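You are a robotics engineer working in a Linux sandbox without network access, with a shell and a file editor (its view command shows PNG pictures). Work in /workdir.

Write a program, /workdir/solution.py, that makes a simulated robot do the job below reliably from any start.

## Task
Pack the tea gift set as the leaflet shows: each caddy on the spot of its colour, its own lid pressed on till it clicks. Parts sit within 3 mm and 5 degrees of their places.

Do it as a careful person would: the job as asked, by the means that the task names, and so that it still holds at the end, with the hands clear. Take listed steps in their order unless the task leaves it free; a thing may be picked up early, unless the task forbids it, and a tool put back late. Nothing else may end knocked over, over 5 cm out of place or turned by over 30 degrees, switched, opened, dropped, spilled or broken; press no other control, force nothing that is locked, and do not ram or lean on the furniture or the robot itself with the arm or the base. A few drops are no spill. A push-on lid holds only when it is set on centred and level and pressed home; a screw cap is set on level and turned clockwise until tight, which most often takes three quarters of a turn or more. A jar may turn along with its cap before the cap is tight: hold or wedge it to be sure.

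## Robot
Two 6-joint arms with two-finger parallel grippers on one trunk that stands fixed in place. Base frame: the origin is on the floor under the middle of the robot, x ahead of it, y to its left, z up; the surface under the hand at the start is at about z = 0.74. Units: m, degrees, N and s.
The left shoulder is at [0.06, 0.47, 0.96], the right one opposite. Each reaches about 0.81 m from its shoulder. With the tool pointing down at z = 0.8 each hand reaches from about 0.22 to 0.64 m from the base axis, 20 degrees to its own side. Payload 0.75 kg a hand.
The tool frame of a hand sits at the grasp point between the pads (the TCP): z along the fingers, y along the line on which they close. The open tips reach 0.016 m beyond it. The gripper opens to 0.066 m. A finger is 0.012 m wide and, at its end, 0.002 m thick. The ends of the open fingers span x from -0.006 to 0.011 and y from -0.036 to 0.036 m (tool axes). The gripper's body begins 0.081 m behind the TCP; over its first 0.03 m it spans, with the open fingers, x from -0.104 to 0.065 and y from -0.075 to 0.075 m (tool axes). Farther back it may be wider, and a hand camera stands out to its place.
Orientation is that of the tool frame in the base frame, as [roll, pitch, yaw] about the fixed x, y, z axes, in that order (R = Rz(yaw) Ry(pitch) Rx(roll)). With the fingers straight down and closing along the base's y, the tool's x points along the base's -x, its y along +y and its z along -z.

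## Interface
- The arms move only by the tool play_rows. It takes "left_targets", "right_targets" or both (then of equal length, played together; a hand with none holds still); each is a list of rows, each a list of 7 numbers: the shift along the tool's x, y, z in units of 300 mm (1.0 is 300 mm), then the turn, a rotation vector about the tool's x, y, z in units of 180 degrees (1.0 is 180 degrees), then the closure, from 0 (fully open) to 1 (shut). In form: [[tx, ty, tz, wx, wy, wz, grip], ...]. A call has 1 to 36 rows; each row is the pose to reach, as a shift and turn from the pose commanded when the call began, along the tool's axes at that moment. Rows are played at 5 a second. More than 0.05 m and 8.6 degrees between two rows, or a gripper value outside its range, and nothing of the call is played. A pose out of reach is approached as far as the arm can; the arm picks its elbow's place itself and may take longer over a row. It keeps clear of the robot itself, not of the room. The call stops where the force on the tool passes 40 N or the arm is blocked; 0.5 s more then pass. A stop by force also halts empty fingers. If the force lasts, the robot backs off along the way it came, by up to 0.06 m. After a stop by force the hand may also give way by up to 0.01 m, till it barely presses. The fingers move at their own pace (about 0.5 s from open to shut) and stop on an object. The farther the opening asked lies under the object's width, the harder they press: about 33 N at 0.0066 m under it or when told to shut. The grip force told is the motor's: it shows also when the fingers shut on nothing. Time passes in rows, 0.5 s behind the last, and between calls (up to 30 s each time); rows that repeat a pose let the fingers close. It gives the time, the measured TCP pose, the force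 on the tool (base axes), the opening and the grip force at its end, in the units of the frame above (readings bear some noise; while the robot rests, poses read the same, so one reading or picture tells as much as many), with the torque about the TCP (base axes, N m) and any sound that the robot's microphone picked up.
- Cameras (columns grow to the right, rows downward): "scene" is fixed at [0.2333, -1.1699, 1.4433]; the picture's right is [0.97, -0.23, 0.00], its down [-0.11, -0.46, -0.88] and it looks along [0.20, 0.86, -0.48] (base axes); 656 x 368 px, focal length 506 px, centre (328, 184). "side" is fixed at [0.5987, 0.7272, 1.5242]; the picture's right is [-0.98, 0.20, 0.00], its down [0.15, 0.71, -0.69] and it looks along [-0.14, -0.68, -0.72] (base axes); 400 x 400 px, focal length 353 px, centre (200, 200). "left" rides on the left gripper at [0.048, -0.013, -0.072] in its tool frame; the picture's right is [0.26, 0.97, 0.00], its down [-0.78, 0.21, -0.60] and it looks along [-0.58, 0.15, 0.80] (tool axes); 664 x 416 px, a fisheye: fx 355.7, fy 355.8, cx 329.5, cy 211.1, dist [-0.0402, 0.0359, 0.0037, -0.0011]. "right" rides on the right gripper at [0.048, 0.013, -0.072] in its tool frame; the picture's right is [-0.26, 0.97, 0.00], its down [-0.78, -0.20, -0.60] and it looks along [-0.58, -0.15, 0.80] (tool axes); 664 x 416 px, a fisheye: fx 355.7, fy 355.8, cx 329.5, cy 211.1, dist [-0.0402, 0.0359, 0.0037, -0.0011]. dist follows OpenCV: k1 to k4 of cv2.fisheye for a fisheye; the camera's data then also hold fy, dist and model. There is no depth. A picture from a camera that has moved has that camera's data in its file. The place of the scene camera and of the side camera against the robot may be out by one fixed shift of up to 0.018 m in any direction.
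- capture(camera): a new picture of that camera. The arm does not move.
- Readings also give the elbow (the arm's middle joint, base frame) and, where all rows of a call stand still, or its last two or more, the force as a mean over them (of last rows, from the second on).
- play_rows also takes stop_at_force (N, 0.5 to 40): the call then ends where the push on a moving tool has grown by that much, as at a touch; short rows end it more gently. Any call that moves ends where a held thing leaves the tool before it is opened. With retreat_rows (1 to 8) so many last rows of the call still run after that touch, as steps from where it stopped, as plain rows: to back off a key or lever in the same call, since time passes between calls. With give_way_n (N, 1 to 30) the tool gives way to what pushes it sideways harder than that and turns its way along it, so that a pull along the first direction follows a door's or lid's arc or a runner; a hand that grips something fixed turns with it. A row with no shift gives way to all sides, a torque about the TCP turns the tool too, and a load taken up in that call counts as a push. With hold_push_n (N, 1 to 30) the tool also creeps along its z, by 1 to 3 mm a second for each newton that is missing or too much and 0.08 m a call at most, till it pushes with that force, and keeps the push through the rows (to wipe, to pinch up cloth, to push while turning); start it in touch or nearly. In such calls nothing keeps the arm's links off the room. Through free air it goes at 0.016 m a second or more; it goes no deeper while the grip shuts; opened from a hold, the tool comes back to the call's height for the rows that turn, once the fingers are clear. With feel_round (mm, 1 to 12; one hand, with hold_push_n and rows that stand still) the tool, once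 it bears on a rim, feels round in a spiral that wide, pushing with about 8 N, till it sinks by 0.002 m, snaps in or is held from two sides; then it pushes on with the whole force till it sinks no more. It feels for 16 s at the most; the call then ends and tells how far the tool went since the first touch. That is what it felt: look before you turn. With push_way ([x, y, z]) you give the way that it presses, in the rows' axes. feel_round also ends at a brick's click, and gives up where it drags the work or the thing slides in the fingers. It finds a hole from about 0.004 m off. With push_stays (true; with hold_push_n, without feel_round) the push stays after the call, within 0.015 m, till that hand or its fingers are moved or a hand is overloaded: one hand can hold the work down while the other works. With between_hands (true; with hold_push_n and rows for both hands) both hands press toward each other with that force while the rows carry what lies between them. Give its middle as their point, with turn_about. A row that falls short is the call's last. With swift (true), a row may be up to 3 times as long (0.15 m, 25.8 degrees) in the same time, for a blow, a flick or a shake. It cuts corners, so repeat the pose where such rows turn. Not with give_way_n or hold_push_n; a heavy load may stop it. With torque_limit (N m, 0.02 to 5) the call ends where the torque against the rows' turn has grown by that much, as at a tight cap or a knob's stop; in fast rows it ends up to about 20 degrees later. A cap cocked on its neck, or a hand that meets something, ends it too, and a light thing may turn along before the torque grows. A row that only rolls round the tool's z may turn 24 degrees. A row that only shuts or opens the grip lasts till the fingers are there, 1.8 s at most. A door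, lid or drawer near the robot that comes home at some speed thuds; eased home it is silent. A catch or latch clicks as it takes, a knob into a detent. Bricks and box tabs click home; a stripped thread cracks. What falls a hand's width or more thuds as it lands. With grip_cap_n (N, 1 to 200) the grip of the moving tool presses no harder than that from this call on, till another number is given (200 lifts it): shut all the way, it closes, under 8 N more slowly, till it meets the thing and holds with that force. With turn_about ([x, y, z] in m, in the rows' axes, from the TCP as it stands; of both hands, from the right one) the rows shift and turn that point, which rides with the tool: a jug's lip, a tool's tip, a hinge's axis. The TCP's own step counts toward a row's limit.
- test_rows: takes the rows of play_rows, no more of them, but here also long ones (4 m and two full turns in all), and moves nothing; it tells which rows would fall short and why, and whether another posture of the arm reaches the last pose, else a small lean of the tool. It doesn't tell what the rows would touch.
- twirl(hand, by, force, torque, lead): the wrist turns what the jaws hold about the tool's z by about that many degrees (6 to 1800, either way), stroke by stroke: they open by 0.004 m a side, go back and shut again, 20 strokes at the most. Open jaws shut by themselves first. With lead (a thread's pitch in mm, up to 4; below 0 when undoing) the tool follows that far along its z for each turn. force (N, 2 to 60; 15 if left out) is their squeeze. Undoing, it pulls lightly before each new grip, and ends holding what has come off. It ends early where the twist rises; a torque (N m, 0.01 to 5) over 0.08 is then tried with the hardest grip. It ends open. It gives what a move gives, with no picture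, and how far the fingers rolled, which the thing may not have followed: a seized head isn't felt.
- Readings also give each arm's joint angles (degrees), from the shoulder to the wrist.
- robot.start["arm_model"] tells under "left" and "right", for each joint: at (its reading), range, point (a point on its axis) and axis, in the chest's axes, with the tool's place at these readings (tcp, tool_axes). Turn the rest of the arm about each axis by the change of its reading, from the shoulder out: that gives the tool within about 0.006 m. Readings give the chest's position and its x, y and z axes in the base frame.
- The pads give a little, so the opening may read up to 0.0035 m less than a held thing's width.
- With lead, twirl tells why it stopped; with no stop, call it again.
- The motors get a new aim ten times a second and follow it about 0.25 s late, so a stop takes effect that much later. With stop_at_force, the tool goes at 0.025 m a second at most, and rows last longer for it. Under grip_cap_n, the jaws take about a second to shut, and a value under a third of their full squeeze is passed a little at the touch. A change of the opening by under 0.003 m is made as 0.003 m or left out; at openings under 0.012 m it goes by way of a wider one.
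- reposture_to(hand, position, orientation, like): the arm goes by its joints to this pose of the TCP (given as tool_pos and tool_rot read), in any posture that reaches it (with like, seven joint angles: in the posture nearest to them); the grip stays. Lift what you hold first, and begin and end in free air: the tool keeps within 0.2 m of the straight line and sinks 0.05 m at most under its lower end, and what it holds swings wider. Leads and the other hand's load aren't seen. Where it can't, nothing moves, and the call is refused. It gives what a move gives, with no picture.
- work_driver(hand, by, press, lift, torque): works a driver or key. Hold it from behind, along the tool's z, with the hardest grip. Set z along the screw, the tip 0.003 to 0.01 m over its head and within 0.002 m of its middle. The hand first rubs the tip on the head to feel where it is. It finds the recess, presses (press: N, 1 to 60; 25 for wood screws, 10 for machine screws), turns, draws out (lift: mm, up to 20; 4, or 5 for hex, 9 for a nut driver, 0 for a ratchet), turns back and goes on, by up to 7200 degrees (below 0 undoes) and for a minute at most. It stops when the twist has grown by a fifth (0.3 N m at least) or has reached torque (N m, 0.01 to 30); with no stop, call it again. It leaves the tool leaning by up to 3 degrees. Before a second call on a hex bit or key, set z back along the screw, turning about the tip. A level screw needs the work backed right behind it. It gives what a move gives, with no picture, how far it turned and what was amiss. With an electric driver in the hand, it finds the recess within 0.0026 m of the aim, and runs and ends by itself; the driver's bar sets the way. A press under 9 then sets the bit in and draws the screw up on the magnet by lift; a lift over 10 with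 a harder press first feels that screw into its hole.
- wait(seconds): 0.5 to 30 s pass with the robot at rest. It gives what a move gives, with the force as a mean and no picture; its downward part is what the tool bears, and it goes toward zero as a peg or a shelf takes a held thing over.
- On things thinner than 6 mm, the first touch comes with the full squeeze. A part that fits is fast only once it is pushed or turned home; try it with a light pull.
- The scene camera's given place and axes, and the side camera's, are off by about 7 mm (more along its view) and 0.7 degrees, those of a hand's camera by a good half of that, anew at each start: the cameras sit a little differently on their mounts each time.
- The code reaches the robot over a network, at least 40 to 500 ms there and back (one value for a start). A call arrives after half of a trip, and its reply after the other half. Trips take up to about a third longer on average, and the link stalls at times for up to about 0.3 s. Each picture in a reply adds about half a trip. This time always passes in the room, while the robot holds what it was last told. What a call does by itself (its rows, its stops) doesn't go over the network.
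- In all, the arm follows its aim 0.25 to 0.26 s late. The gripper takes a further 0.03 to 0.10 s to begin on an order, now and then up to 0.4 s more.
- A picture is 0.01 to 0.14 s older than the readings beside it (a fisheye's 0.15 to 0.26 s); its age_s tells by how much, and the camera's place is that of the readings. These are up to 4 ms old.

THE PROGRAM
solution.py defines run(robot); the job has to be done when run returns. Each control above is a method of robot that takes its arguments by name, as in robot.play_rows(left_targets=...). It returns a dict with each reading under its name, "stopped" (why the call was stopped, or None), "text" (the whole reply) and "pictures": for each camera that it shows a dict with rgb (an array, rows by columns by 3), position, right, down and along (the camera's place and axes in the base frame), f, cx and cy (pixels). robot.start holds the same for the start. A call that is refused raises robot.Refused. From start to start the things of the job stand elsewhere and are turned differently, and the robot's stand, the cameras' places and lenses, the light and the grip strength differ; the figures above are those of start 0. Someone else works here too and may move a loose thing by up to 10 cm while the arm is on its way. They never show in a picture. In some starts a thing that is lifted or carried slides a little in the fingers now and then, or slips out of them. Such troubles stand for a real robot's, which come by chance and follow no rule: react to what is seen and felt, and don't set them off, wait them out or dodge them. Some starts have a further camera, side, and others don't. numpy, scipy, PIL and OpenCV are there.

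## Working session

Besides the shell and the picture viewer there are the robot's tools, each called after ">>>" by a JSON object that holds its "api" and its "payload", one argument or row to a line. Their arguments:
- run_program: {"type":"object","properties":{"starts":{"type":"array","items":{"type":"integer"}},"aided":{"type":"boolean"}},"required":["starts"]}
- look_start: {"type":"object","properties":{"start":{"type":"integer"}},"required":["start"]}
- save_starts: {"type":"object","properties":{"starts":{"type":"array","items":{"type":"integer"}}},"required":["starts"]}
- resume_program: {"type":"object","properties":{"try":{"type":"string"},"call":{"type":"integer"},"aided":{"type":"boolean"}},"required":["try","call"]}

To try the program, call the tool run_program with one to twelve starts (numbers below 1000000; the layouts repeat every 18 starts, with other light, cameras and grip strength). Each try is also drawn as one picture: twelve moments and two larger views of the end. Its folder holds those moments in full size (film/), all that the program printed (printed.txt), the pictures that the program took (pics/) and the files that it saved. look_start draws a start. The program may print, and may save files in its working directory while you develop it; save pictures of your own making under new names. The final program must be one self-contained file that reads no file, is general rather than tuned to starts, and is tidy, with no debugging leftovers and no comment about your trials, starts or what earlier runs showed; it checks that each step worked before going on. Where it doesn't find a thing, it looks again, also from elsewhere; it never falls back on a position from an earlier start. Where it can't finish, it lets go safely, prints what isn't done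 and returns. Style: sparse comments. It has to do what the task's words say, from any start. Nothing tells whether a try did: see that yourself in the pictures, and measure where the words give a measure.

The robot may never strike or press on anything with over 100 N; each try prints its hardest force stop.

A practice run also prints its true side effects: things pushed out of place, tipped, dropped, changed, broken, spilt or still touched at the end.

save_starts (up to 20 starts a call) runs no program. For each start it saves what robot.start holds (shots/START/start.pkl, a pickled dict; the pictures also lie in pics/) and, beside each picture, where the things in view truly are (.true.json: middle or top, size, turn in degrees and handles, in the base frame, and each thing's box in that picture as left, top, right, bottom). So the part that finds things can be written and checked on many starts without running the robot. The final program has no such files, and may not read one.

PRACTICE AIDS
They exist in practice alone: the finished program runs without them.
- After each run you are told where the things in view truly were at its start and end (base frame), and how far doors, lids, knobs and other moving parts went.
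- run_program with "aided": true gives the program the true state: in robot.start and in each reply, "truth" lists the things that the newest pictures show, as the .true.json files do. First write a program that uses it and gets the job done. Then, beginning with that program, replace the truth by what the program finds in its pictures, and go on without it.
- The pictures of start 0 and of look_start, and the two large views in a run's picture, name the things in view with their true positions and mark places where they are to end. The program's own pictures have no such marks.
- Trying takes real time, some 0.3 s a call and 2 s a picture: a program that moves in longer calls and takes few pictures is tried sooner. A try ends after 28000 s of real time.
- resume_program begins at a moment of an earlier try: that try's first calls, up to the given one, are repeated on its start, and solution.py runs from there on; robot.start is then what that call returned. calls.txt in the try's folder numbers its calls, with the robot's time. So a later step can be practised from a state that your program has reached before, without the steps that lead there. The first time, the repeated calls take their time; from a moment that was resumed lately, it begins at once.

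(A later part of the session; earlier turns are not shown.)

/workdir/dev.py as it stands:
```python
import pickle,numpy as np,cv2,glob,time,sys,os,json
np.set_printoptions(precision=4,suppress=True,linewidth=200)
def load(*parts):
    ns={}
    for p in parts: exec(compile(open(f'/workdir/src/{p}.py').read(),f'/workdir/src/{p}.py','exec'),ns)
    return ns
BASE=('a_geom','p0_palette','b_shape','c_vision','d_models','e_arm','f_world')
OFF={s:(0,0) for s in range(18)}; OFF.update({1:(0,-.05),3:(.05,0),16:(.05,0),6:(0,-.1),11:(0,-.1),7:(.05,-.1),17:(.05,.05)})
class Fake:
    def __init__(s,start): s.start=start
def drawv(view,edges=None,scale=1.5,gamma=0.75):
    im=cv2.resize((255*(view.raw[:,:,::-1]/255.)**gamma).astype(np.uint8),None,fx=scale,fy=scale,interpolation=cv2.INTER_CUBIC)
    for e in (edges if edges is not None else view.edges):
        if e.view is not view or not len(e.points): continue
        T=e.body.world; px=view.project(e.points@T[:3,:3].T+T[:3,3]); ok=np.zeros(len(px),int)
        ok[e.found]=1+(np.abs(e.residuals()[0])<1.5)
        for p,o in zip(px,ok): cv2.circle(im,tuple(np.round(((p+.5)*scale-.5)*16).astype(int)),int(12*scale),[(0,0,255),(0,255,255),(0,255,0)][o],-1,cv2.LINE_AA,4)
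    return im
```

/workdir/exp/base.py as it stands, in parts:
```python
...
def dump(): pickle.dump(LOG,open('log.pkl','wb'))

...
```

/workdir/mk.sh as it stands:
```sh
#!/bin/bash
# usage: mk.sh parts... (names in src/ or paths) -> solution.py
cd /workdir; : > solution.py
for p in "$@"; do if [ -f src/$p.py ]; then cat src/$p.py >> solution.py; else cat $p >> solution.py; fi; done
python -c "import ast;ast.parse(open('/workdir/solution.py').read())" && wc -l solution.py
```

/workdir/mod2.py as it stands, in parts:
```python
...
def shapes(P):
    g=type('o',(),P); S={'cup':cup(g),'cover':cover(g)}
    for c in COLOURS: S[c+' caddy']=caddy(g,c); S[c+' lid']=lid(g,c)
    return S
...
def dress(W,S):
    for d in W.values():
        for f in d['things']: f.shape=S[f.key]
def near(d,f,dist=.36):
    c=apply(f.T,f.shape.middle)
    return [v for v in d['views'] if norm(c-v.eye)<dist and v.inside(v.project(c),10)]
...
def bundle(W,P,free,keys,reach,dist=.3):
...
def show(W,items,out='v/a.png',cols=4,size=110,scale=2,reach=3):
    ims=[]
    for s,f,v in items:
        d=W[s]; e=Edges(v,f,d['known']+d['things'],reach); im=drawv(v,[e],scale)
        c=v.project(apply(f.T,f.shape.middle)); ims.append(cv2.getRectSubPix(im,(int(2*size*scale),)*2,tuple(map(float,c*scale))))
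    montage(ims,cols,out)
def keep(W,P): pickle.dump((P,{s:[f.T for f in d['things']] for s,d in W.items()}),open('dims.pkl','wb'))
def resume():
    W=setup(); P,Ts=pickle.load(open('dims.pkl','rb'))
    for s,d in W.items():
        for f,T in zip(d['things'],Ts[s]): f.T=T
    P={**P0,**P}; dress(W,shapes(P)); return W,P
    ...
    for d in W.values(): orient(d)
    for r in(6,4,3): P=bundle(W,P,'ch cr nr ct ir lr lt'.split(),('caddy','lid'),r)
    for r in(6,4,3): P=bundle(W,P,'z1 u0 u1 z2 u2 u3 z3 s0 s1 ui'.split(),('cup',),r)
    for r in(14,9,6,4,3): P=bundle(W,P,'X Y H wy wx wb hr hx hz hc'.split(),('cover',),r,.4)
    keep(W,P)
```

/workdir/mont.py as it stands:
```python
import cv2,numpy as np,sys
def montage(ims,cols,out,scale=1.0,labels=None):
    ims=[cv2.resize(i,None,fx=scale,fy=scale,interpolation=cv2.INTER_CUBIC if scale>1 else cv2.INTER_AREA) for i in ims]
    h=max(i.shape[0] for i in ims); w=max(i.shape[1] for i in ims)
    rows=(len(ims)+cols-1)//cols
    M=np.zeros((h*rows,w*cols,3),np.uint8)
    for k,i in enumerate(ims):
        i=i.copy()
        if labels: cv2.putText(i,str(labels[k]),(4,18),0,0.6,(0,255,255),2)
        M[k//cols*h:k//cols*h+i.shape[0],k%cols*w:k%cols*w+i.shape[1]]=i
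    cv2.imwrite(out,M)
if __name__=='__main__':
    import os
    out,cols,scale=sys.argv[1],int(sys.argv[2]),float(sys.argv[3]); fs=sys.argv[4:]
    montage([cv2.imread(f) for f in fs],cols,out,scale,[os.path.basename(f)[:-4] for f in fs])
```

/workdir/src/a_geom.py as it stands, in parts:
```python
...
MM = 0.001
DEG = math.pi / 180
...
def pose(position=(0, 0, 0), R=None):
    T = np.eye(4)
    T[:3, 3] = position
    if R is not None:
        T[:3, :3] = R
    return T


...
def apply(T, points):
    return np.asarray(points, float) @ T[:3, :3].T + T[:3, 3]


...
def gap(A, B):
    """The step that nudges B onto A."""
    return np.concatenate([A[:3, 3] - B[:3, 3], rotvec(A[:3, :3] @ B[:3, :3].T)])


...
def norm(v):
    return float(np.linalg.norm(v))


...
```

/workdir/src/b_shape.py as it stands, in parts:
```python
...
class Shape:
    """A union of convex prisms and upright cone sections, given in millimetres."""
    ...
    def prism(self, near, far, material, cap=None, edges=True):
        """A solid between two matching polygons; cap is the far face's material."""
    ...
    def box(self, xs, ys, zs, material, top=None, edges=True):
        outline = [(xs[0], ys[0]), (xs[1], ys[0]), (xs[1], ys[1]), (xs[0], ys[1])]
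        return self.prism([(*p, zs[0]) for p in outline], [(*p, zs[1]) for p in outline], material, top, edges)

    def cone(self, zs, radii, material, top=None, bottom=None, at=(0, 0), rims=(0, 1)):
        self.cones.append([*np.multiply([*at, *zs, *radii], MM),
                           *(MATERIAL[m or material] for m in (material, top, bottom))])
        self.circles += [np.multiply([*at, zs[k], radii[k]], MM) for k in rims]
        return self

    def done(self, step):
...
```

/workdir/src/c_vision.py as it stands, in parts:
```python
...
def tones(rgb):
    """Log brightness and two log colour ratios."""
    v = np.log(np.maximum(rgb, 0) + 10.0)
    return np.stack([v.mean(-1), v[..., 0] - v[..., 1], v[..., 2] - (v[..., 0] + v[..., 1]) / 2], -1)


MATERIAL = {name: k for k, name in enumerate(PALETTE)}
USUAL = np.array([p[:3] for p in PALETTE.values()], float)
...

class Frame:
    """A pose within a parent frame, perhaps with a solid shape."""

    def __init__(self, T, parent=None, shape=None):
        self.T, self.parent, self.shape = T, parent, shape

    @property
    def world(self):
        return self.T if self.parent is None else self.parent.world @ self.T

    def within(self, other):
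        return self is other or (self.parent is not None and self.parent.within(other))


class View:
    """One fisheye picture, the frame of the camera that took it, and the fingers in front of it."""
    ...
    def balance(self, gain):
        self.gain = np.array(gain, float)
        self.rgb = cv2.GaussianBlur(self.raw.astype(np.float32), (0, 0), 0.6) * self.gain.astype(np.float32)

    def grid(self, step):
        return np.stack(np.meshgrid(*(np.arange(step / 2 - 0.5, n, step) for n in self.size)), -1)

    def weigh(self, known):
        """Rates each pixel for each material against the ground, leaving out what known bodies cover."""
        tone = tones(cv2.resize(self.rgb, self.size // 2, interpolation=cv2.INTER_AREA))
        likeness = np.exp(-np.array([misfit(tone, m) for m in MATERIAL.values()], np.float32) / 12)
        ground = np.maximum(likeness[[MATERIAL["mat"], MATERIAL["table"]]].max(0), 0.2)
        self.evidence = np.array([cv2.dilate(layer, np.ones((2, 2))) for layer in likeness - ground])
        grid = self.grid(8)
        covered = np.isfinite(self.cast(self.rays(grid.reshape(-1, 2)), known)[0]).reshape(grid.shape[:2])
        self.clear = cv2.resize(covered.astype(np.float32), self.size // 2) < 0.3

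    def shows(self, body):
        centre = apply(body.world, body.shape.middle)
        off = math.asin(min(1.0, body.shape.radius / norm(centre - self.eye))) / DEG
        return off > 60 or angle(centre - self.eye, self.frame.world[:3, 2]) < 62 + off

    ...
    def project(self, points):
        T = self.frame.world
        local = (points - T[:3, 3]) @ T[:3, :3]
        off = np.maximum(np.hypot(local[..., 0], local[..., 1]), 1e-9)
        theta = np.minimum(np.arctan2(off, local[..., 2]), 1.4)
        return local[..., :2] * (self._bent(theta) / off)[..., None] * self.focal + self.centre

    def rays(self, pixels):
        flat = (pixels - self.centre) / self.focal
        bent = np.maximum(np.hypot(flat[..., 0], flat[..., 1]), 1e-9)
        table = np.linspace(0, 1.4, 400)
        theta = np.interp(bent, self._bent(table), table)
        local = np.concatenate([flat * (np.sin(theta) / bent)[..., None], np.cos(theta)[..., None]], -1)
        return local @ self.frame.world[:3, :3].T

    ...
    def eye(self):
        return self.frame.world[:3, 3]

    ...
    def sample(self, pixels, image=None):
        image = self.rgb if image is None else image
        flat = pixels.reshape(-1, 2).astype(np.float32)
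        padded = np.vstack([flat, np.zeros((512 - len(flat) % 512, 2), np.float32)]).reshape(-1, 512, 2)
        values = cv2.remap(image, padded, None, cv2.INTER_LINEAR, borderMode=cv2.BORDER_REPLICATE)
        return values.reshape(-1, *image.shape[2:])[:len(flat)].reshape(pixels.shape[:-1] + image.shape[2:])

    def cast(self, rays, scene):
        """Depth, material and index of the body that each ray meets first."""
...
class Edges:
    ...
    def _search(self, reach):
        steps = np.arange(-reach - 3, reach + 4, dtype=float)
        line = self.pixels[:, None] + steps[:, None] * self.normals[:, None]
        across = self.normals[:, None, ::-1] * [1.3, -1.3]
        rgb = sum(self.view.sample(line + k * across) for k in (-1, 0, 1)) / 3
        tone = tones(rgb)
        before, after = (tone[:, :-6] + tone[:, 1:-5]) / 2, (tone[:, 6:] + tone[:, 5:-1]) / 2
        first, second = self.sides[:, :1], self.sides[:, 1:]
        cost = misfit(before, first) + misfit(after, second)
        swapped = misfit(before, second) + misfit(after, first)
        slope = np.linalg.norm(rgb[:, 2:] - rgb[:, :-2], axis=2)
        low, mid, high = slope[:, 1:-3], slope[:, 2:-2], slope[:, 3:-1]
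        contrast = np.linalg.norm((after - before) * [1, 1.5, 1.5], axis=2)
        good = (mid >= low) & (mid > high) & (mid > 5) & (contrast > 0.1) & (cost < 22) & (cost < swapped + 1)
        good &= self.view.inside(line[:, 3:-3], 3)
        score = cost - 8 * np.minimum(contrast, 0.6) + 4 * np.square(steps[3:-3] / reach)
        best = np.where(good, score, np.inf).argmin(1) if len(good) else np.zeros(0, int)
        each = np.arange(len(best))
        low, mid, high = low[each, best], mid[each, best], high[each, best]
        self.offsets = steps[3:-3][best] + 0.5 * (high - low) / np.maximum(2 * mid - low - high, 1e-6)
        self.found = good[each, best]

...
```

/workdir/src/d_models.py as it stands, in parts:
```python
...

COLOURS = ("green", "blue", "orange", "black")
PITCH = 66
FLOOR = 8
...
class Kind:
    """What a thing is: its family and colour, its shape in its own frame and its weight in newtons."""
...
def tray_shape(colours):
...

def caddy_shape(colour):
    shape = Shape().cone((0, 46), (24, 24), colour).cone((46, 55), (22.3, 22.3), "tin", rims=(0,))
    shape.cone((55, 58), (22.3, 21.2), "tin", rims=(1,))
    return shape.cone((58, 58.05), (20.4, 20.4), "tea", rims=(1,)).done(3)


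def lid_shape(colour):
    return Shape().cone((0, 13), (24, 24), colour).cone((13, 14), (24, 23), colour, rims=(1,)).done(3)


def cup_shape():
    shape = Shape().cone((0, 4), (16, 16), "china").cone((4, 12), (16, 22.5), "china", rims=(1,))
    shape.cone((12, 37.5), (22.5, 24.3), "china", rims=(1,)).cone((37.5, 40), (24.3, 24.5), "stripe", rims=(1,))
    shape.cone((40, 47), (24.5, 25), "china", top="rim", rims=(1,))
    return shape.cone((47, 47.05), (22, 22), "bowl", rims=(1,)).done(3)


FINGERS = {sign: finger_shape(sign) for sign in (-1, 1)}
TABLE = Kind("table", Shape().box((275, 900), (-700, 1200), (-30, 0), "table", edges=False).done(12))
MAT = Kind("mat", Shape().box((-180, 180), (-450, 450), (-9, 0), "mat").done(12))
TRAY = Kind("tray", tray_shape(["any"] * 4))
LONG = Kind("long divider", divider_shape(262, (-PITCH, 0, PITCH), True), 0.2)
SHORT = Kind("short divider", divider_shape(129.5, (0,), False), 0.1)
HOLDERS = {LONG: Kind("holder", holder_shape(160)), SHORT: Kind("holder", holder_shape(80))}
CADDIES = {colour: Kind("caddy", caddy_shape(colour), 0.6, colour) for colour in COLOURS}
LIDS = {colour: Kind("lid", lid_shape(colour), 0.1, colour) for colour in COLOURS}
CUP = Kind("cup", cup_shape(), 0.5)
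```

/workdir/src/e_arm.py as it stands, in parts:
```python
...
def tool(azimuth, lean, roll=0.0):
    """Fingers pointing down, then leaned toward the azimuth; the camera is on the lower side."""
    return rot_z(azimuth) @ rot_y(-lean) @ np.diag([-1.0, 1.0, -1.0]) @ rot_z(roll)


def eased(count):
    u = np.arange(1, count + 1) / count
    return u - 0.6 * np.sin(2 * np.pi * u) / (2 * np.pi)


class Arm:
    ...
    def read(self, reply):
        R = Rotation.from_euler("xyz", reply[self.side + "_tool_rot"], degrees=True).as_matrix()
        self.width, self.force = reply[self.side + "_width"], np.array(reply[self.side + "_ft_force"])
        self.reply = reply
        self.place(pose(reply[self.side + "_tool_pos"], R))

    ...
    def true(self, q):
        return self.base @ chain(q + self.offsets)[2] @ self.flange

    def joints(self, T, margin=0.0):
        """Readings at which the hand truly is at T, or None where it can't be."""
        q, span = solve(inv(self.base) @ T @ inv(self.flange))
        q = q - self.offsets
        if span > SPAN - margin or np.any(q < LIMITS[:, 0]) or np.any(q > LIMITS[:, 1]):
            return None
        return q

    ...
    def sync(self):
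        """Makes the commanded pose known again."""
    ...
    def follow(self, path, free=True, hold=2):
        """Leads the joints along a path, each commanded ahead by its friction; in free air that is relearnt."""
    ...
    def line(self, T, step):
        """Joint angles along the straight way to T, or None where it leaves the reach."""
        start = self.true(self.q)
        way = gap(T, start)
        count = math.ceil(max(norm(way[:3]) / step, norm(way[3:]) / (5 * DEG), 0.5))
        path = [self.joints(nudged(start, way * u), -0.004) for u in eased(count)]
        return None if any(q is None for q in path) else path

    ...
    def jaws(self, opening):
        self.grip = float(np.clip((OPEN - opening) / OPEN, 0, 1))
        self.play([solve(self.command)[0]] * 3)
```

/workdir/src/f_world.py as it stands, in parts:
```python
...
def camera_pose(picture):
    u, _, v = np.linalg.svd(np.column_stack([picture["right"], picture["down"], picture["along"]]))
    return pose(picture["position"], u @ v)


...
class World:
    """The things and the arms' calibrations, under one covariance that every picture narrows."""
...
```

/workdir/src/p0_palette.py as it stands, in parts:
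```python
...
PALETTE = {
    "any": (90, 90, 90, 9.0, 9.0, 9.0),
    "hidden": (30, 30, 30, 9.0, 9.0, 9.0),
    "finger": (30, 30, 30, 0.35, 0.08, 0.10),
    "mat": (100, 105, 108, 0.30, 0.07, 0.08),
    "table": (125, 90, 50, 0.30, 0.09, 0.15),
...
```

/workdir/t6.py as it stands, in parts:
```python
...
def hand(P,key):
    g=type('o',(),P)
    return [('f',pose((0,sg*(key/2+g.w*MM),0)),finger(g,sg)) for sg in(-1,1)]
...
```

```bash
cd /workdir && cat > t14.py <<'E'
from mod2 import *
import rp
src=open('src/c_vision.py').read()
for gam in(1.0,1.6,2.2):
    s=src.replace("slope = np.linalg.norm(rgb[:, 2:] - rgb[:, :-2], axis=2)",f"lin = 100*(rgb/100)**{gam}/{gam}; slope = np.linalg.norm(lin[:, 2:] - lin[:, :-2], axis=2)").replace("mid > 5","mid > 3")
    s=s.replace("cv2.GaussianBlur(self.raw.astype(np.float32), (0, 0), 0.6)",f"cv2.GaussianBlur(self.raw.astype(np.float32)**{gam}, (0, 0), 0.6)**(1/{gam})")
    import mod2
    exec(s,mod2.__dict__)
    W,P=mod2.resume(); print(gam)
    for r in(3,3): P=mod2.bundle(W,P,'ch cr nr ct ir lr lt'.split(),('caddy','lid'),r)
    for r in(3,): P=mod2.bundle(W,P,'z1 u0 u1 z2 u2 u3 z3 s0 s1 ui'.split(),('cup',),r)
    for r in(3,3): P=mod2.bundle(W,P,'X Y H wy wx wb hr hx hz hc'.split(),('cover',),r,.4)
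E
export OMP_NUM_THREADS=1; time python t14.py
```

```text
1.0
n 6682 mad 0.36 ch=47.49(0.06) cr=23.59(0.03) nr=22.01(0.03) ct=57.26(0.05) ir=19.85(0.02) lr=23.67(0.02) lt=13.81(0.09)
n 6712 mad 0.35 ch=47.48(0.06) cr=23.60(0.03) nr=22.01(0.03) ct=57.24(0.05) ir=19.85(0.02) lr=23.67(0.02) lt=13.82(0.08)
n 6886 mad 0.27 z1=2.86(0.39) u0=15.97(0.06) u1=16.60(0.30) z2=13.02(0.12) u2=23.14(0.04) u3=25.04(0.02) z3=46.84(0.05) s0=37.50(0.06) s1=40.41(0.06) ui=21.87(0.02)
n 12533 mad 0.37 X=139.96(0.05) Y=73.83(0.03) H=69.45(0.06) wy=61.42(0.02) wx=127.94(0.06) wb=11.91(0.02) hr=6.23(0.02) hx=44.41(0.05) hz=100.32(0.06) hc=15.05(0.17)
n 12533 mad 0.37 X=139.96(0.05) Y=73.83(0.03) H=69.45(0.06) wy=61.42(0.02) wx=127.94(0.06) wb=11.91(0.02) hr=6.23(0.02) hx=44.41(0.05) hz=100.32(0.06) hc=15.05(0.17)
1.6
n 6653 mad 0.38 ch=47.54(0.06) cr=23.70(0.03) nr=21.97(0.03) ct=57.20(0.05) ir=19.95(0.02) lr=23.74(0.02) lt=13.94(0.09)
n 6519 mad 0.36 ch=47.51(0.06) cr=23.72(0.03) nr=21.96(0.03) ct=57.15(0.05) ir=19.94(0.02) lr=23.73(0.02) lt=13.96(0.07)
n 6876 mad 0.29 z1=2.94(0.40) u0=15.90(0.06) u1=16.49(0.30) z2=13.06(0.12) u2=23.10(0.04) u3=24.99(0.02) z3=46.82(0.05) s0=37.39(0.06) s1=40.46(0.06) ui=21.93(0.02)
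n 12436 mad 0.39 X=140.04(0.05) Y=73.91(0.03) H=69.44(0.06) wy=61.48(0.02) wx=128.06(0.06) wb=11.91(0.02) hr=6.13(0.02) hx=44.34(0.05) hz=100.34(0.06) hc=14.92(0.17)
n 12440 mad 0.38 X=140.05(0.05) Y=73.92(0.03) H=69.44(0.06) wy=61.48(0.02) wx=128.06(0.06) wb=11.91(0.02) hr=6.12(0.02) hx=44.34(0.05) hz=100.34(0.06) hc=14.91(0.17)
2.2
n 6583 mad 0.41 ch=47.60(0.06) cr=23.79(0.03) nr=21.93(0.03) ct=57.16(0.05) ir=20.01(0.02) lr=23.80(0.02) lt=14.05(0.09)
n 6326 mad 0.38 ch=47.53(0.06) cr=23.83(0.03) nr=21.92(0.03) ct=57.10(0.05) ir=20.01(0.02) lr=23.79(0.02) lt=14.00(0.06)
n 6861 mad 0.31 z1=2.99(0.40) u0=15.83(0.06) u1=16.43(0.30) z2=13.10(0.12) u2=23.06(0.04) u3=24.95(0.02) z3=46.82(0.05) s0=37.30(0.06) s1=40.52(0.06) ui=21.99(0.02)
n 12323 mad 0.46 X=140.10(0.05) Y=73.98(0.03) H=69.43(0.06) wy=61.57(0.03) wx=128.18(0.06) wb=11.90(0.02) hr=6.05(0.02) hx=44.29(0.06) hz=100.34(0.07) hc=14.81(0.17)
n 12504 mad 0.44 X=140.12(0.05) Y=74.00(0.03) H=69.42(0.06) wy=61.57(0.03) wx=128.19(0.06) wb=11.90(0.02) hr=6.05(0.02) hx=44.27(0.06) hz=100.35(0.07) hc=14.75(0.17)
real	0m26.410s
user	0m23.453s
sys	0m2.915s
```

```bash
cd /workdir && python - <<'E'
s=open('src/c_vision.py').read()
s=s.replace("self.rgb = cv2.GaussianBlur(self.raw.astype(np.float32), (0, 0), 0.6) * self.gain.astype(np.float32)",
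"light = cv2.GaussianBlur(np.square(self.raw, dtype=np.float32), (0, 0), 0.6)\n        self.rgb = np.sqrt(light) * self.gain.astype(np.float32)")
s=s.replace("        slope = np.linalg.norm(rgb[:, 2:] - rgb[:, :-2], axis=2)","        slope = np.linalg.norm(np.square(rgb[:, 2:]) - np.square(rgb[:, :-2]), axis=2)")
s=s.replace("(mid > 5)","(mid > 350)")
open('src/c_vision.py','w').write(s)
E
cat > t15.py <<'E'
from mod2 import *
W,P=resume()
for r in(3,3): P=bundle(W,P,'ch cr nr cn tr ct ir lr lt lh lq'.split(),('caddy','lid'),r)
for r in(3,3): P=bundle(W,P,'z1 u0 u1 z2 u2 u3 z3 s0 s1 ui'.split(),('cup',),r)
for r in(3,3): P=bundle(W,P,'X Y H wy wx wb hr hx hz hc tt'.split(),('cover',),r,.4)
keep(W,P)
items=[]
for key in('caddy','lid','cup'):
    C=[(norm(apply(f.T,f.shape.middle)-v.eye)-.001*f.tilt**.5,s,f,v) for s,d in W.items() for f in d['things'] if f.key.endswith(key) for v in near(d,f,.2)]
    C.sort(key=lambda c:c[0]); items+=[c[1:] for c in C[::2][:5]]
show(W,items,cols=5,size=85,scale=2.2)
E
export OMP_NUM_THREADS=1; time python t15.py
```

```text
n 6612 mad 0.41 ch=47.59(0.06) cr=23.76(0.03) nr=21.94(0.03) cn=54.90(0.48) tr=21.04(0.05) ct=57.18(0.05) ir=19.98(0.02) lr=23.79(0.03) lt=13.85(0.17) lh=12.97(0.10) lq=23.17(0.15)
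n 6253 mad 0.37 ch=47.53(0.06) cr=23.79(0.03) nr=21.93(0.03) cn=54.92(0.50) tr=20.92(0.10) ct=57.13(0.06) ir=19.98(0.03) lr=23.79(0.03) lt=13.87(0.16) lh=12.94(0.10) lq=23.20(0.13)
n 6869 mad 0.30 z1=2.98(0.40) u0=15.85(0.06) u1=16.45(0.30) z2=13.08(0.12) u2=23.07(0.04) u3=24.96(0.02) z3=46.82(0.05) s0=37.33(0.06) s1=40.50(0.06) ui=21.97(0.02)
n 6877 mad 0.29 z1=2.91(0.38) u0=15.84(0.06) u1=16.52(0.28) z2=13.11(0.11) u2=23.07(0.04) u3=24.95(0.02) z3=46.83(0.05) s0=37.32(0.06) s1=40.52(0.06) ui=21.98(0.02)
n 12378 mad 0.31 X=140.25(0.05) Y=74.10(0.03) H=69.05(0.06) wy=61.29(0.02) wx=127.45(0.05) wb=12.07(0.02) hr=6.06(0.02) hx=44.38(0.05) hz=100.31(0.06) hc=14.89(0.17) tt=0.31(0.05)
n 13290 mad 0.27 X=140.27(0.04) Y=74.14(0.03) H=68.97(0.07) wy=61.22(0.02) wx=127.34(0.05) wb=12.00(0.02) hr=6.06(0.02) hx=44.35(0.05) hz=100.33(0.06) hc=14.82(0.16) tt=0.00(0.05)
real	0m12.539s
user	0m11.051s
sys	0m1.468s
```

View /workdir/v/a.png

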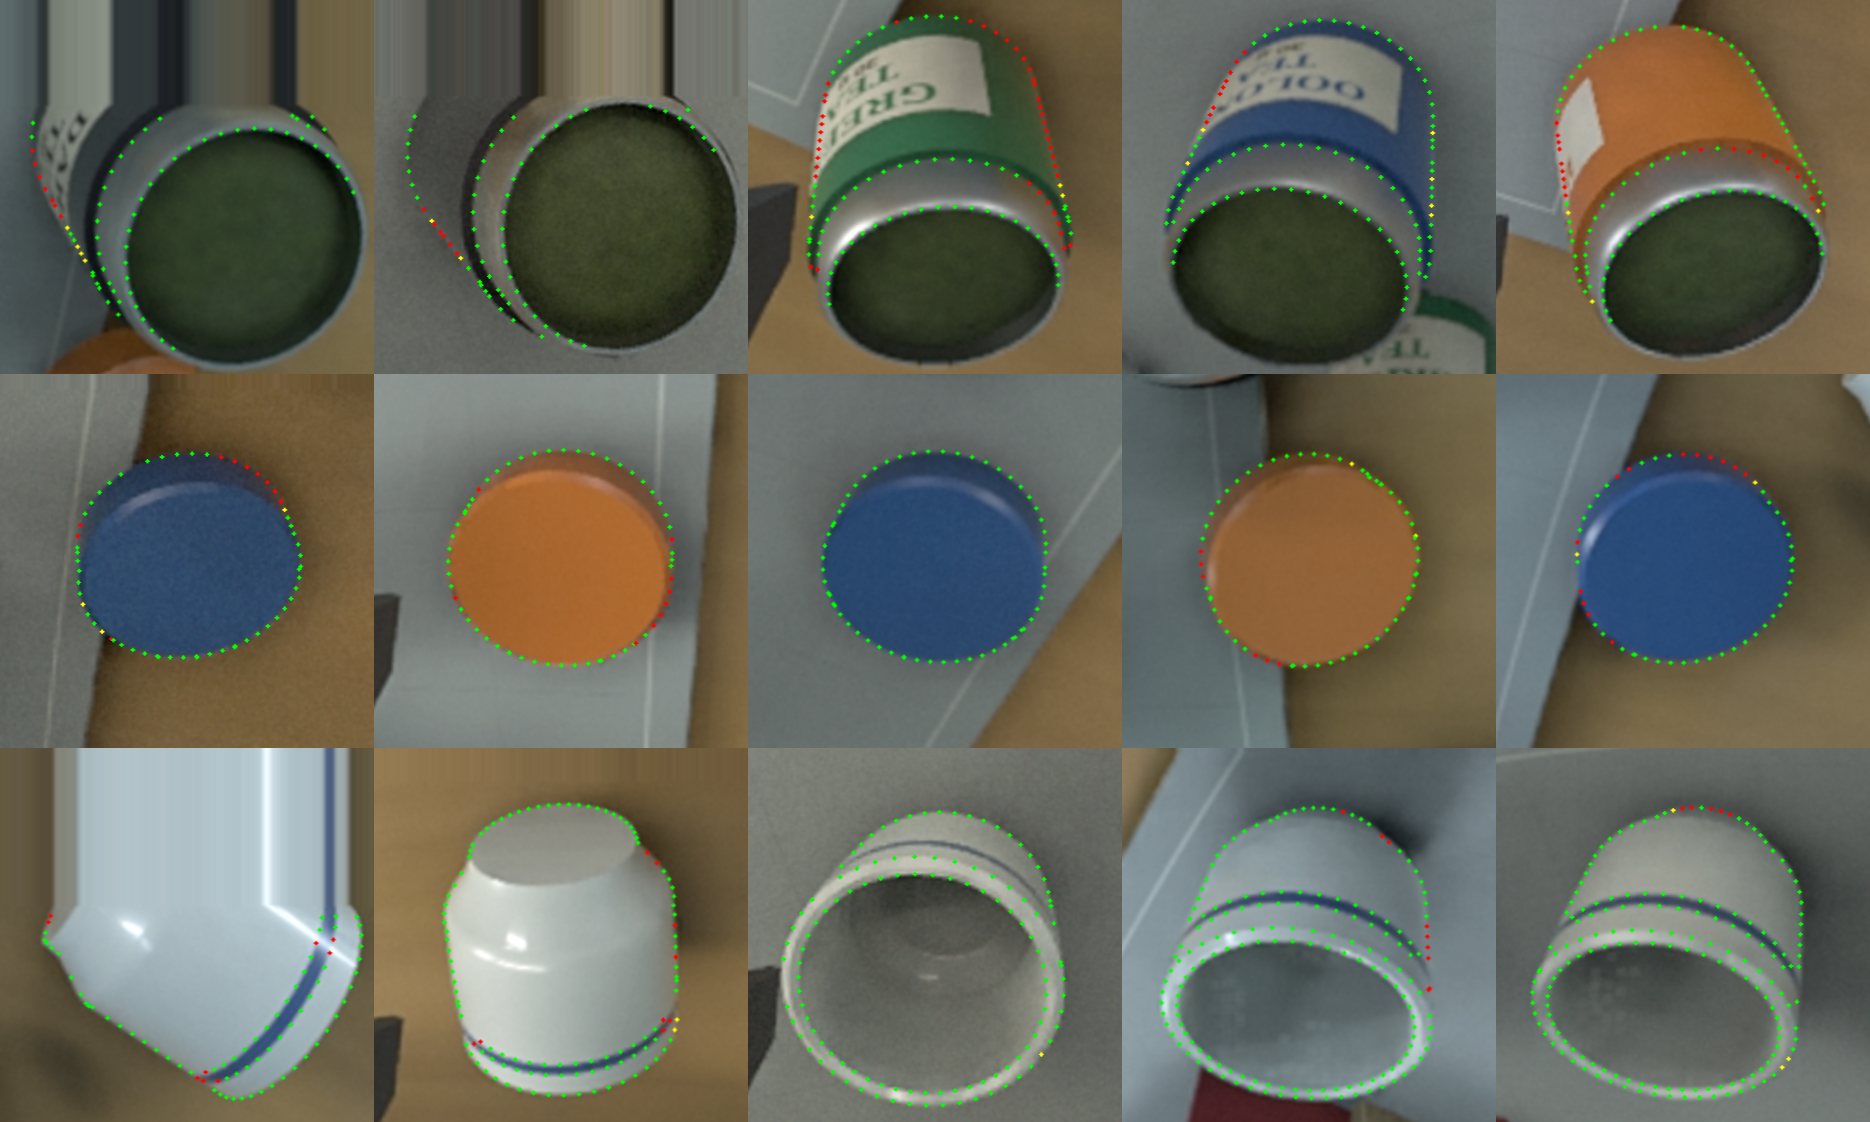

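```bash
cd /workdir && cat > t16.py <<'E'
from mod2 import *
W,P=resume(); P['tt']=.05; dress(W,shapes(P))
names=list(PALETTE); S={}
for s,d in W.items():
    scene=d['known']+d['things']
    for v in d['views'][::1]:
        g=v.grid(3); sc=[b for b in scene if v.shows(b)]
        dep,m,own=v.cast(v.rays(g.reshape(-1,2)),sc); m=m.reshape(g.shape[:2]); dep=dep.reshape(m.shape); own=own.reshape(m.shape)
        k=np.ones((2,2),np.uint8); mf=m.astype(np.float32)
        ok=(cv2.erode(mf,np.ones((3,3)))==cv2.dilate(mf,np.ones((3,3))))&(dep<.42)
        for i in(MATERIAL['stripe'],MATERIAL['rim']): ok|=(m==i)&(dep<.17)
        t=tones(v.sample(g))
        for i in np.unique(m[ok]):
            x=t[ok&(m==i)]; S.setdefault(names[i],[]).append(x[np.random.permutation(len(x))[:150]])
S={k:np.vstack(v) for k,v in S.items()}; pickle.dump(S,open('tones.pkl','wb'))
def rgb(t):
    b=t[0]+2*t[2]/3; m=t[0]-t[2]/3; return np.exp([m+t[1]/2,m-t[1]/2,b])-10
ims=[]
for k,x in S.items():
    med=np.median(x,0); q=np.percentile(x,[5,25,75,95],axis=0)
    print(f'{k:8s}',len(x),rgb(med).round(),med.round(2),'iqr/1.35',((q[2]-q[1])/1.35).round(2),'90%/3.3',((q[3]-q[0])/3.3).round(2))
    im=np.zeros((200,400,3),np.uint8)
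    for p in x[np.random.permutation(len(x))[:5000]]:
        c=tuple(map(float,np.clip(rgb(p)[::-1]*1.6+30,0,255)))
        cv2.circle(im,(int(100+p[1]*65),int(100-p[2]*65)),0,c); cv2.circle(im,(int(300+(p[2]-p[1])*45),int(100-(p[0]-4.2)*70)),0,c)
    cv2.line(im,(0,0),(0,200),(255,255,255)); cv2.line(im,(0,0),(400,0),(255,255,255)); ims.append(im)
montage(ims,4,'v/a.png',1.1,list(S))
E
export OMP_NUM_THREADS=1; time python t16.py
```

```text
hidden   42000 [30. 29. 27.] [ 3.65  0.03 -0.06] iqr/1.35 [0.8  0.07 0.11] 90%/3.3 [0.59 0.11 0.2 ]
finger   42000 [28. 27. 25.] [ 3.6   0.05 -0.08] iqr/1.35 [0.19 0.05 0.07] 90%/3.3 [0.26 0.05 0.07]
mat      41685 [101. 104. 102.] [ 4.72 -0.02 -0.01] iqr/1.35 [0.15 0.02 0.05] 90%/3.3 [0.17 0.02 0.04]
table    38796 [127.  95.  58.] [ 4.6   0.27 -0.57] iqr/1.35 [0.16 0.05 0.12] 90%/3.3 [0.3  0.09 0.19]
holder   10489 [79. 65. 47.] [ 4.28  0.16 -0.36] iqr/1.35 [0.29 0.04 0.05] 90%/3.3 [0.28 0.04 0.05]
cream    23695 [170. 158. 133.] [ 5.09  0.07 -0.2 ] iqr/1.35 [0.17 0.02 0.03] 90%/3.3 [0.2  0.02 0.04]
gold     31637 [114.  86.  37.] [ 4.41  0.26 -0.85] iqr/1.35 [0.22 0.03 0.08] 90%/3.3 [0.24 0.03 0.09]
red      25918 [77. 27. 26.] [ 3.88  0.87 -0.45] iqr/1.35 [0.4  0.12 0.08] 90%/3.3 [0.33 0.14 0.09]
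green    19543 [35. 75. 48.] [ 4.1  -0.64 -0.07] iqr/1.35 [0.15 0.09 0.04] 90%/3.3 [0.29 0.23 0.05]
blue     22854 [ 33.  58. 104.] [ 4.24 -0.47  0.74] iqr/1.35 [0.12 0.1  0.11] 90%/3.3 [0.26 0.19 0.29]
orange   21430 [157.  80.  32.] [ 4.45  0.62 -1.08] iqr/1.35 [0.12 0.03 0.15] 90%/3.3 [0.18 0.1  0.25]
black    11978 [29. 28. 29.] [3.66 0.02 0.02] iqr/1.35 [0.2  0.03 0.04] 90%/3.3 [0.42 0.04 0.07]
china    11042 [124. 126. 122.] [ 4.9  -0.01 -0.02] iqr/1.35 [0.19 0.03 0.05] 90%/3.3 [0.25 0.03 0.05]
bowl     14057 [80. 83. 80.] [ 4.51 -0.03 -0.01] iqr/1.35 [0.2  0.02 0.04] 90%/3.3 [0.23 0.02 0.04]
tin      4087 [90. 86. 79.] [ 4.55  0.04 -0.09] iqr/1.35 [0.16 0.07 0.12] 90%/3.3 [0.19 0.08 0.12]
tea      11563 [38. 44. 25.] [ 3.81 -0.12 -0.38] iqr/1.35 [0.16 0.03 0.06] 90%/3.3 [0.19 0.03 0.07]
rim      2785 [166. 168. 169.] [ 5.18 -0.01  0.01] iqr/1.35 [0.18 0.03 0.05] 90%/3.3 [0.17 0.03 0.05]
stripe   1194 [75. 83. 96.] [ 4.55 -0.09  0.18] iqr/1.35 [0.3  0.08 0.17] 90%/3.3 [0.28 0.09 0.16]
any      12130 [62. 59. 55.] [ 4.22  0.05 -0.08] iqr/1.35 [0.52 0.24 0.19] 90%/3.3 [0.45 0.29 0.17]
real	0m32.566s
user	0m30.862s
sys	0m1.680s
```

View /workdir/v/a.png

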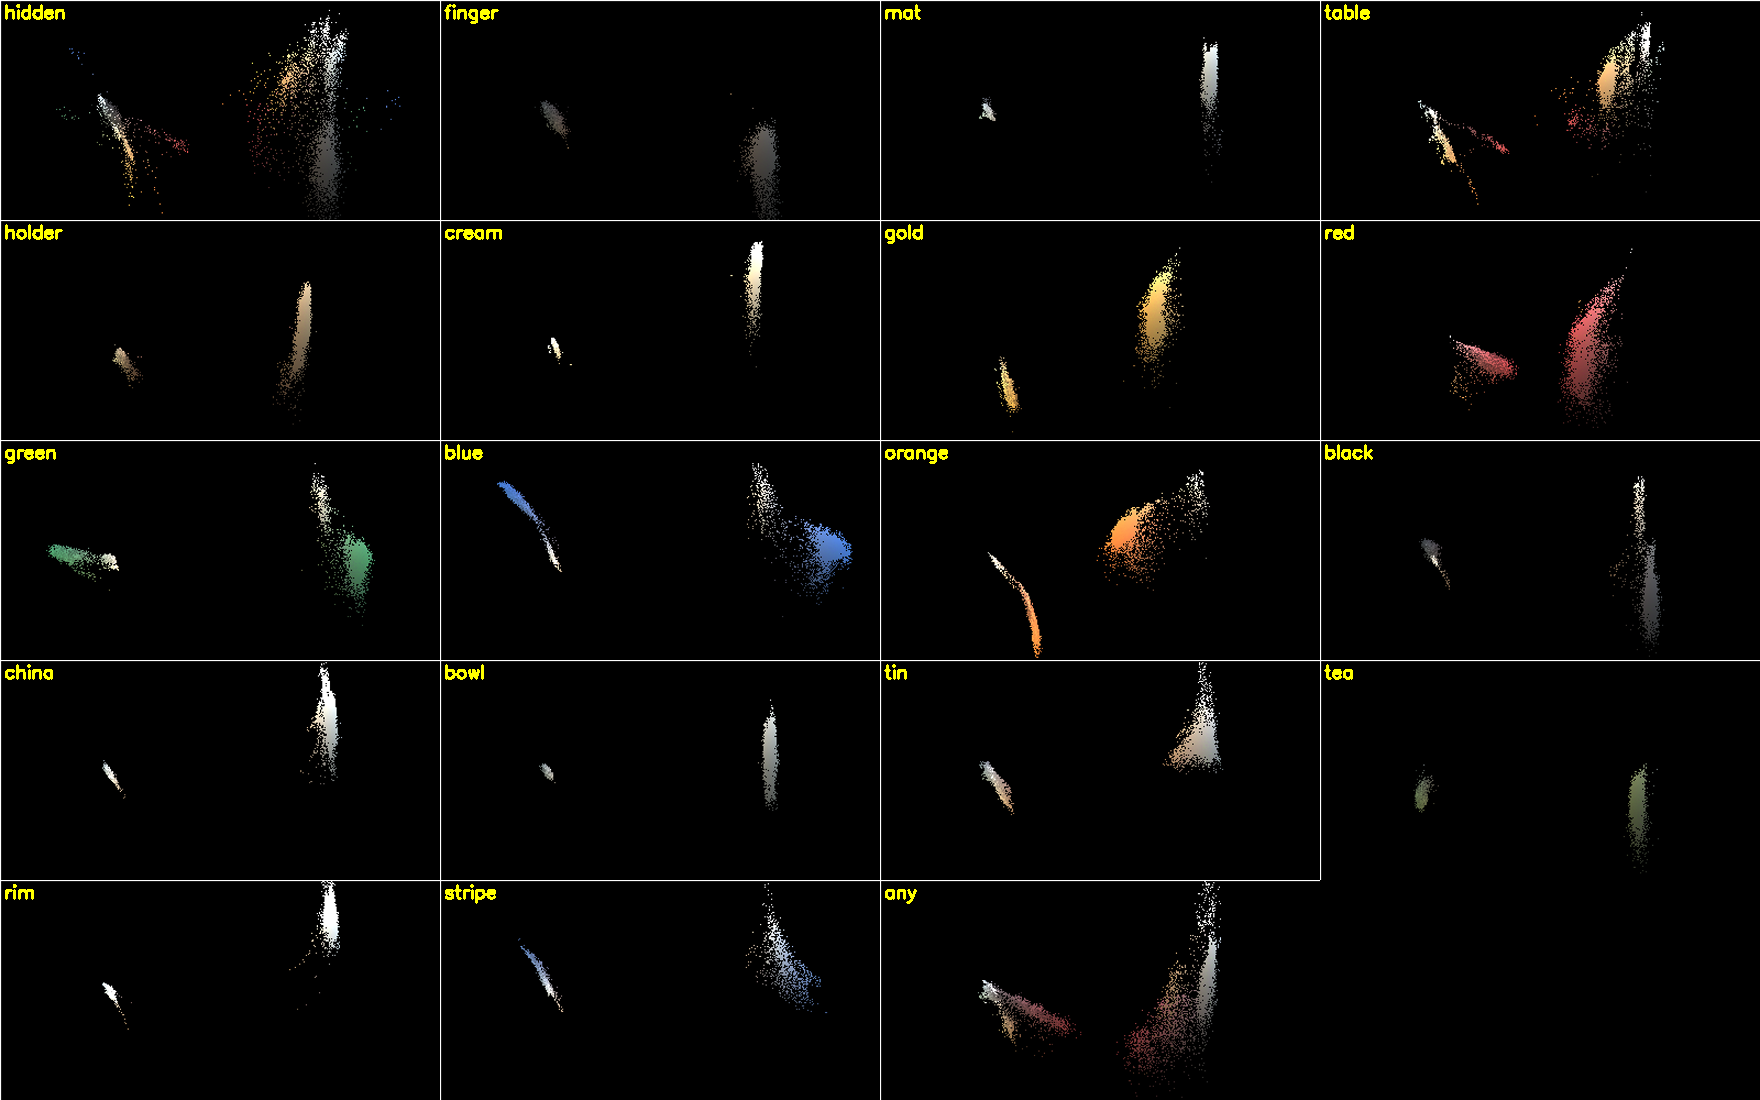

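```bash
cd /workdir && cat > src/p0_palette.py <<'E'


# Usual colour of each surface, and how far its three tones may stray.
PALETTE = {
    "any": (90, 90, 90, 9.0, 9.0, 9.0),
    "hidden": (30, 30, 30, 9.0, 9.0, 9.0),
    "finger": (28, 27, 25, 0.35, 0.08, 0.11),
    "mat": (101, 104, 102, 0.28, 0.06, 0.07),
    "table": (127, 95, 58, 0.30, 0.08, 0.16),
    "holder": (79, 65, 47, 0.38, 0.08, 0.10),
    "cream": (170, 158, 133, 0.32, 0.06, 0.08),
    "gold": (114, 86, 37, 0.35, 0.08, 0.17),
    "red": (77, 28, 27, 0.45, 0.23, 0.14),
    "green": (35, 72, 46, 0.30, 0.19, 0.11),
    "blue": (33, 56, 98, 0.30, 0.16, 0.21),
    "orange": (152, 78, 34, 0.28, 0.10, 0.23),
    "black": (29, 28, 29, 0.35, 0.07, 0.09),
    "label": (125, 118, 100, 0.30, 0.09, 0.11),
    "tin": (90, 86, 79, 0.38, 0.10, 0.16),
    "tea": (34, 39, 24, 0.35, 0.08, 0.14),
    "china": (124, 126, 122, 0.30, 0.05, 0.08),
    "rim": (166, 168, 169, 0.25, 0.05, 0.07),
    "bowl": (80, 83, 80, 0.32, 0.05, 0.07),
    "stripe": (64, 74, 96, 0.35, 0.11, 0.19),
}
COLOURS = ("green", "blue", "orange", "black")
MIXTURES = {"spot": COLOURS, **{colour + " side": (colour, "label") for colour in COLOURS}}
E
python - <<'E'
s=open('/workdir/src/c_vision.py').read()
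a=s.index("MATERIAL = {name"); b=s.index("class Frame")
s=s[:a]+'''MATERIAL = {name: k for k, name in enumerate([*PALETTE, *MIXTURES])}
SHADES = np.array([np.resize([MATERIAL[n] for n in MIXTURES.get(name, [name])], 4) for name in MATERIAL])
USUAL = np.array([p[:3] for p in PALETTE.values()], float)
TONE = tones(USUAL)
TONE_WIDTH = np.array([p[3:] for p in PALETTE.values()], float)


def misfit(tone, material):
    shades = SHADES[material]
    return np.square((tone[..., None, :] - TONE[shades]) / TONE_WIDTH[shades]).sum(-1).min(-1)


'''+s[b:]
s=s.replace("""        likeness = np.exp(-np.array([misfit(tone, m) for m in MATERIAL.values()], np.float32) / 12)
""","""        off = np.array([np.square((tone - usual) / width).sum(-1) for usual, width in zip(TONE, TONE_WIDTH)], np.float32)
        likeness = np.exp(-off / 12)[SHADES].max(1)
""")
open('/workdir/src/c_vision.py','w').write(s)
s=open('/workdir/src/d_models.py').read()
s=s.replace('COLOURS = ("green", "blue", "orange", "black")\n','')
a=s.index("def caddy_shape"); b=s.index("FINGERS = ")
s=s[:a]+'''def caddy_shape(colour):
    shape = Shape().cone((0, 7), (23.8, 23.8), colour, rims=(0,)).cone((7, 38), (23.8, 23.8), colour + " side", rims=())
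    shape.cone((38, 47.5), (23.8, 23.8), colour, rims=(1,)).cone((47.5, 55), (22, 22), "tin", rims=(0,))
    shape.cone((55, 57.2), (22, 21), "tin", rims=(1,))
    return shape.cone((57.2, 57.25), (20, 20), "tea", rims=(1,)).done(3)


def lid_shape(colour):
    return Shape().cone((0, 13), (23.8, 23.8), colour).cone((13, 13.9), (23.8, 23.2), colour, rims=(1,)).done(3)


def cup_shape():
    shape = Shape().cone((0, 3), (15.9, 16.5), "china").cone((3, 13.1), (16.5, 23.1), "china", rims=(1,))
    shape.cone((13.1, 37.4), (23.1, 24.4), "china", rims=(1,)).cone((37.4, 40.5), (24.4, 24.6), "stripe", rims=(1,))
    shape.cone((40.5, 46.8), (24.6, 25), "china", top="rim", rims=(1,))
    return shape.cone((46.8, 46.85), (22, 22), "bowl", rims=(1,)).done(3)


def cover_shape():
    shape = Shape().box((-140.1, 140.1), (-74.1, 74.1), (0, 69), "red")
    for s in (-1, 1):
        shape.box((-127.3, 127.3), (s * 12, s * 61.2), (69, 69.05), "any")
    turn = (np.arange(8) + 0.5) * np.pi / 4
    u, v = 6.2 * np.cos(turn), 6.2 * np.sin(turn)
    rings = [np.column_stack([x + u * math.cos(tilt * DEG), v, z + u * math.sin(tilt * DEG)])
             for x, z, tilt in ((44.3, 69, 0), (44.3, 85.5, 0), (40, 96, 45), (29.5, 100.3, 90))]
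    rings += [ring * [-1, 1, 1] for ring in rings[::-1]]
    for near, far in zip(rings, rings[1:]):
        shape.prism(near, far, "gold")
    return shape.done(6)


'''+s[b:]
s=s.replace('tray_shape(["any"] * 4)','tray_shape(["spot"] * 4)')
s+='COVER = Kind("cover", cover_shape(), 1.5)\n'
open('/workdir/src/d_models.py','w').write(s)
E
cat > exp/e7.py <<'E'

import pickle
def travel(arm,T):
    q=arm.joints(T)
    if q is None: print('unreachable',T[:3,3]); return False
    if not arm.synced: arm.sync()
    g=gap(T,arm.true(arm.q)); n=math.ceil(max(norm(g[:3])/0.025,np.abs(q-arm.q).max()/(6*DEG),1))
    return arm.follow([arm.q+(q-arm.q)*u for u in eased(n)],hold=3)
def run(robot):
    w=World(robot); left,right=w.arms; LOG=[]
    travel(right,pose([.30,-.30,1.05],tool(30,0)))
    travel(left,pose([.46,.10,.92],tool(-40,0)))
    travel(right,pose([.43,-.13,1.0],tool(65,75)))
    for az,op in((0,.066),(-45,.066),(-90,.066),(-135,.066),(45,.066),(90,.066),(0,.01),(-90,.01)):
        left.jaws(op)
        if travel(left,pose([.46,.10,.92],tool(az,0))):
            p=robot.capture(camera='right')['pictures']['right']; LOG.append((p,left.hand.T,op))
    pickle.dump(LOG,open('hand.pkl','wb'))
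E
./mk.sh a_geom p0_palette b_shape c_vision d_models e_arm f_world exp/e7.py; python - <<'E'
import sys; sys.path.insert(0,'/workdir')
from dev import *
globals().update(load(*BASE))
start,LOG=pickle.load(open('runs/009_start27/log.pkl','rb')); w=World(Fake(start)); l,r=w.arms
print(r.joints(pose([.43,-.13,1.0],tool(65,75))),r.joints(pose([.30,-.30,1.05],tool(30,0))))
for az in(0,-45,-90,-135,45,90): print(l.joints(pose([.46,.10,.92],tool(az,0))))
E
```

```text
959 solution.py
[ 0.52    0.153   2.1283  2.0904  0.6965 -2.3922] [ 0.6163 -0.2152  1.84    0.      1.5168  0.0927]
[-0.7465  0.7353  0.9108  0.      1.4956 -0.7465]
[-0.7465  0.7353  0.9108  0.      1.4956  0.0389]
[-0.7465  0.7353  0.9108  0.      1.4956  0.8243]
[-0.7465  0.7353  0.9108  0.      1.4956  1.6097]
[-0.7465  0.7353  0.9108  0.      1.4956 -1.5319]
[-0.7465  0.7353  0.9108  0.      1.4956 -2.3173]
```

>>> {"api": "run_program", "payload": {
  "starts": [1]
}}

```text
start 1: the program ran to its end; ended at 77 s after 30 calls; force stops 0; side effects: none; picture: runs/010_start1/film.png
truly, at the start (base frame, m): long divider middle [0.485, -0.27, 0.765], turned 0.0 degrees; short divider middle [0.33, -0.07, 0.765], turned -90.0 degrees; short divider middle [0.37, -0.07, 0.765], turned -90.0 degrees; short divider middle [0.41, -0.07, 0.765], turned -90.0 degrees; green tea caddy middle [0.445, 0.267, 0.778], turned 146.0 degrees; tea cup middle [0.603, 0.164, 0.773], turned 12.0 degrees; blue tea caddy middle [0.679, 0.299, 0.775], turned -165.0 degrees; tea cup middle [0.399, 0.438, 0.763], turned -15.0 degrees; orange tea caddy middle [0.441, 0.151, 0.778], turned -26.0 degrees; tea cup middle [0.381, 0.043, 0.773], turned 75.0 degrees; black tea caddy middle [0.321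, 0.222, 0.778], turned -15.0 degrees; tea cup middle [0.345, -0.186, 0.773], turned 54.0 degrees; case cover middle [0.518, -0.457, 0.803], turned 172.0 degrees; green caddy lid middle [0.534, 0.313, 0.756], turned -122.0 degrees; blue caddy lid middle [0.466, 0.4, 0.752], turned -1.0 degrees; orange caddy lid middle [0.579, 0.395, 0.753], turned 111.0 degrees
truly, at the end (base frame, m): long divider middle [0.485, -0.27, 0.765], turned 0.0 degrees; short divider middle [0.33, -0.07, 0.765], turned -90.0 degrees; short divider middle [0.37, -0.07, 0.765], turned -90.0 degrees; short divider middle [0.41, -0.07, 0.765], turned -90.0 degrees; green tea caddy middle [0.445, 0.267, 0.778], turned 146.0 degrees; tea cup middle [0.603, 0.164, 0.773], turned 12.0 degrees; blue tea caddy middle [0.679, 0.299, 0.775], turned -165.0 degrees; tea cup middle [0.399, 0.438, 0.763], turned -15.0 degrees; orange tea caddy middle [0.441, 0.151, 0.778], turned -26.0 degrees; tea cup middle [0.381, 0.043, 0.773], turned 75.0 degrees; black tea caddy middle [0.321, 0.222, 0.778], turned -15.0 degrees; tea cup middle [0.345, -0.186, 0.773], turned 54.0 degrees; case cover middle [0.518, -0.457, 0.803], turned 172.0 degrees; green caddy lid middle [0.534, 0.313, 0.756], turned -122.0 degrees; blue caddy lid middle [0.466, 0.4, 0.752], turned -1.0 degrees; orange caddy lid middle [0.579, 0.395, 0.753], turned 111.0 degrees
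```

```bash
cd /workdir && cat > t17.py <<'E'
from dev import *
from mont import montage
globals().update(load(*BASE))
L=pickle.load(open('runs/010_start1/hand.pkl','rb')); ims=[]
for p,H,op in L:
    cam=Frame(np.eye(4)); import numpy
    v=View(p,Frame(camera_pose(p)),[],np.ones(3)); im=cv2.resize((255*(v.raw[:,:,::-1]/255.)**.55).astype(np.uint8),None,fx=2,fy=2,interpolation=cv2.INTER_CUBIC)
    def seg(a,b,c):
        px=v.project(apply(H,np.linspace(a,b,12)*MM))*2; cv2.polylines(im,[px.astype(np.int32)],False,c,1)
    for z in(-81,-111):
        q=np.array([(-104,-75,z),(65,-75,z),(65,75,z),(-104,75,z)],float)
        for i in range(4): seg(q[i-1],q[i],(0,255,255))
    seg(np.array([0,0,16.]),np.array([0,0,-200.]),(0,0,255)); seg(np.array([48,-13,-72.]),np.array([42,-11.5,-64]),(255,0,255))
    ims.append(im[100:832,330:1030])
montage(ims,3,'v/a.png',.9)
E
python t17.py
```

```text
(no output)
```

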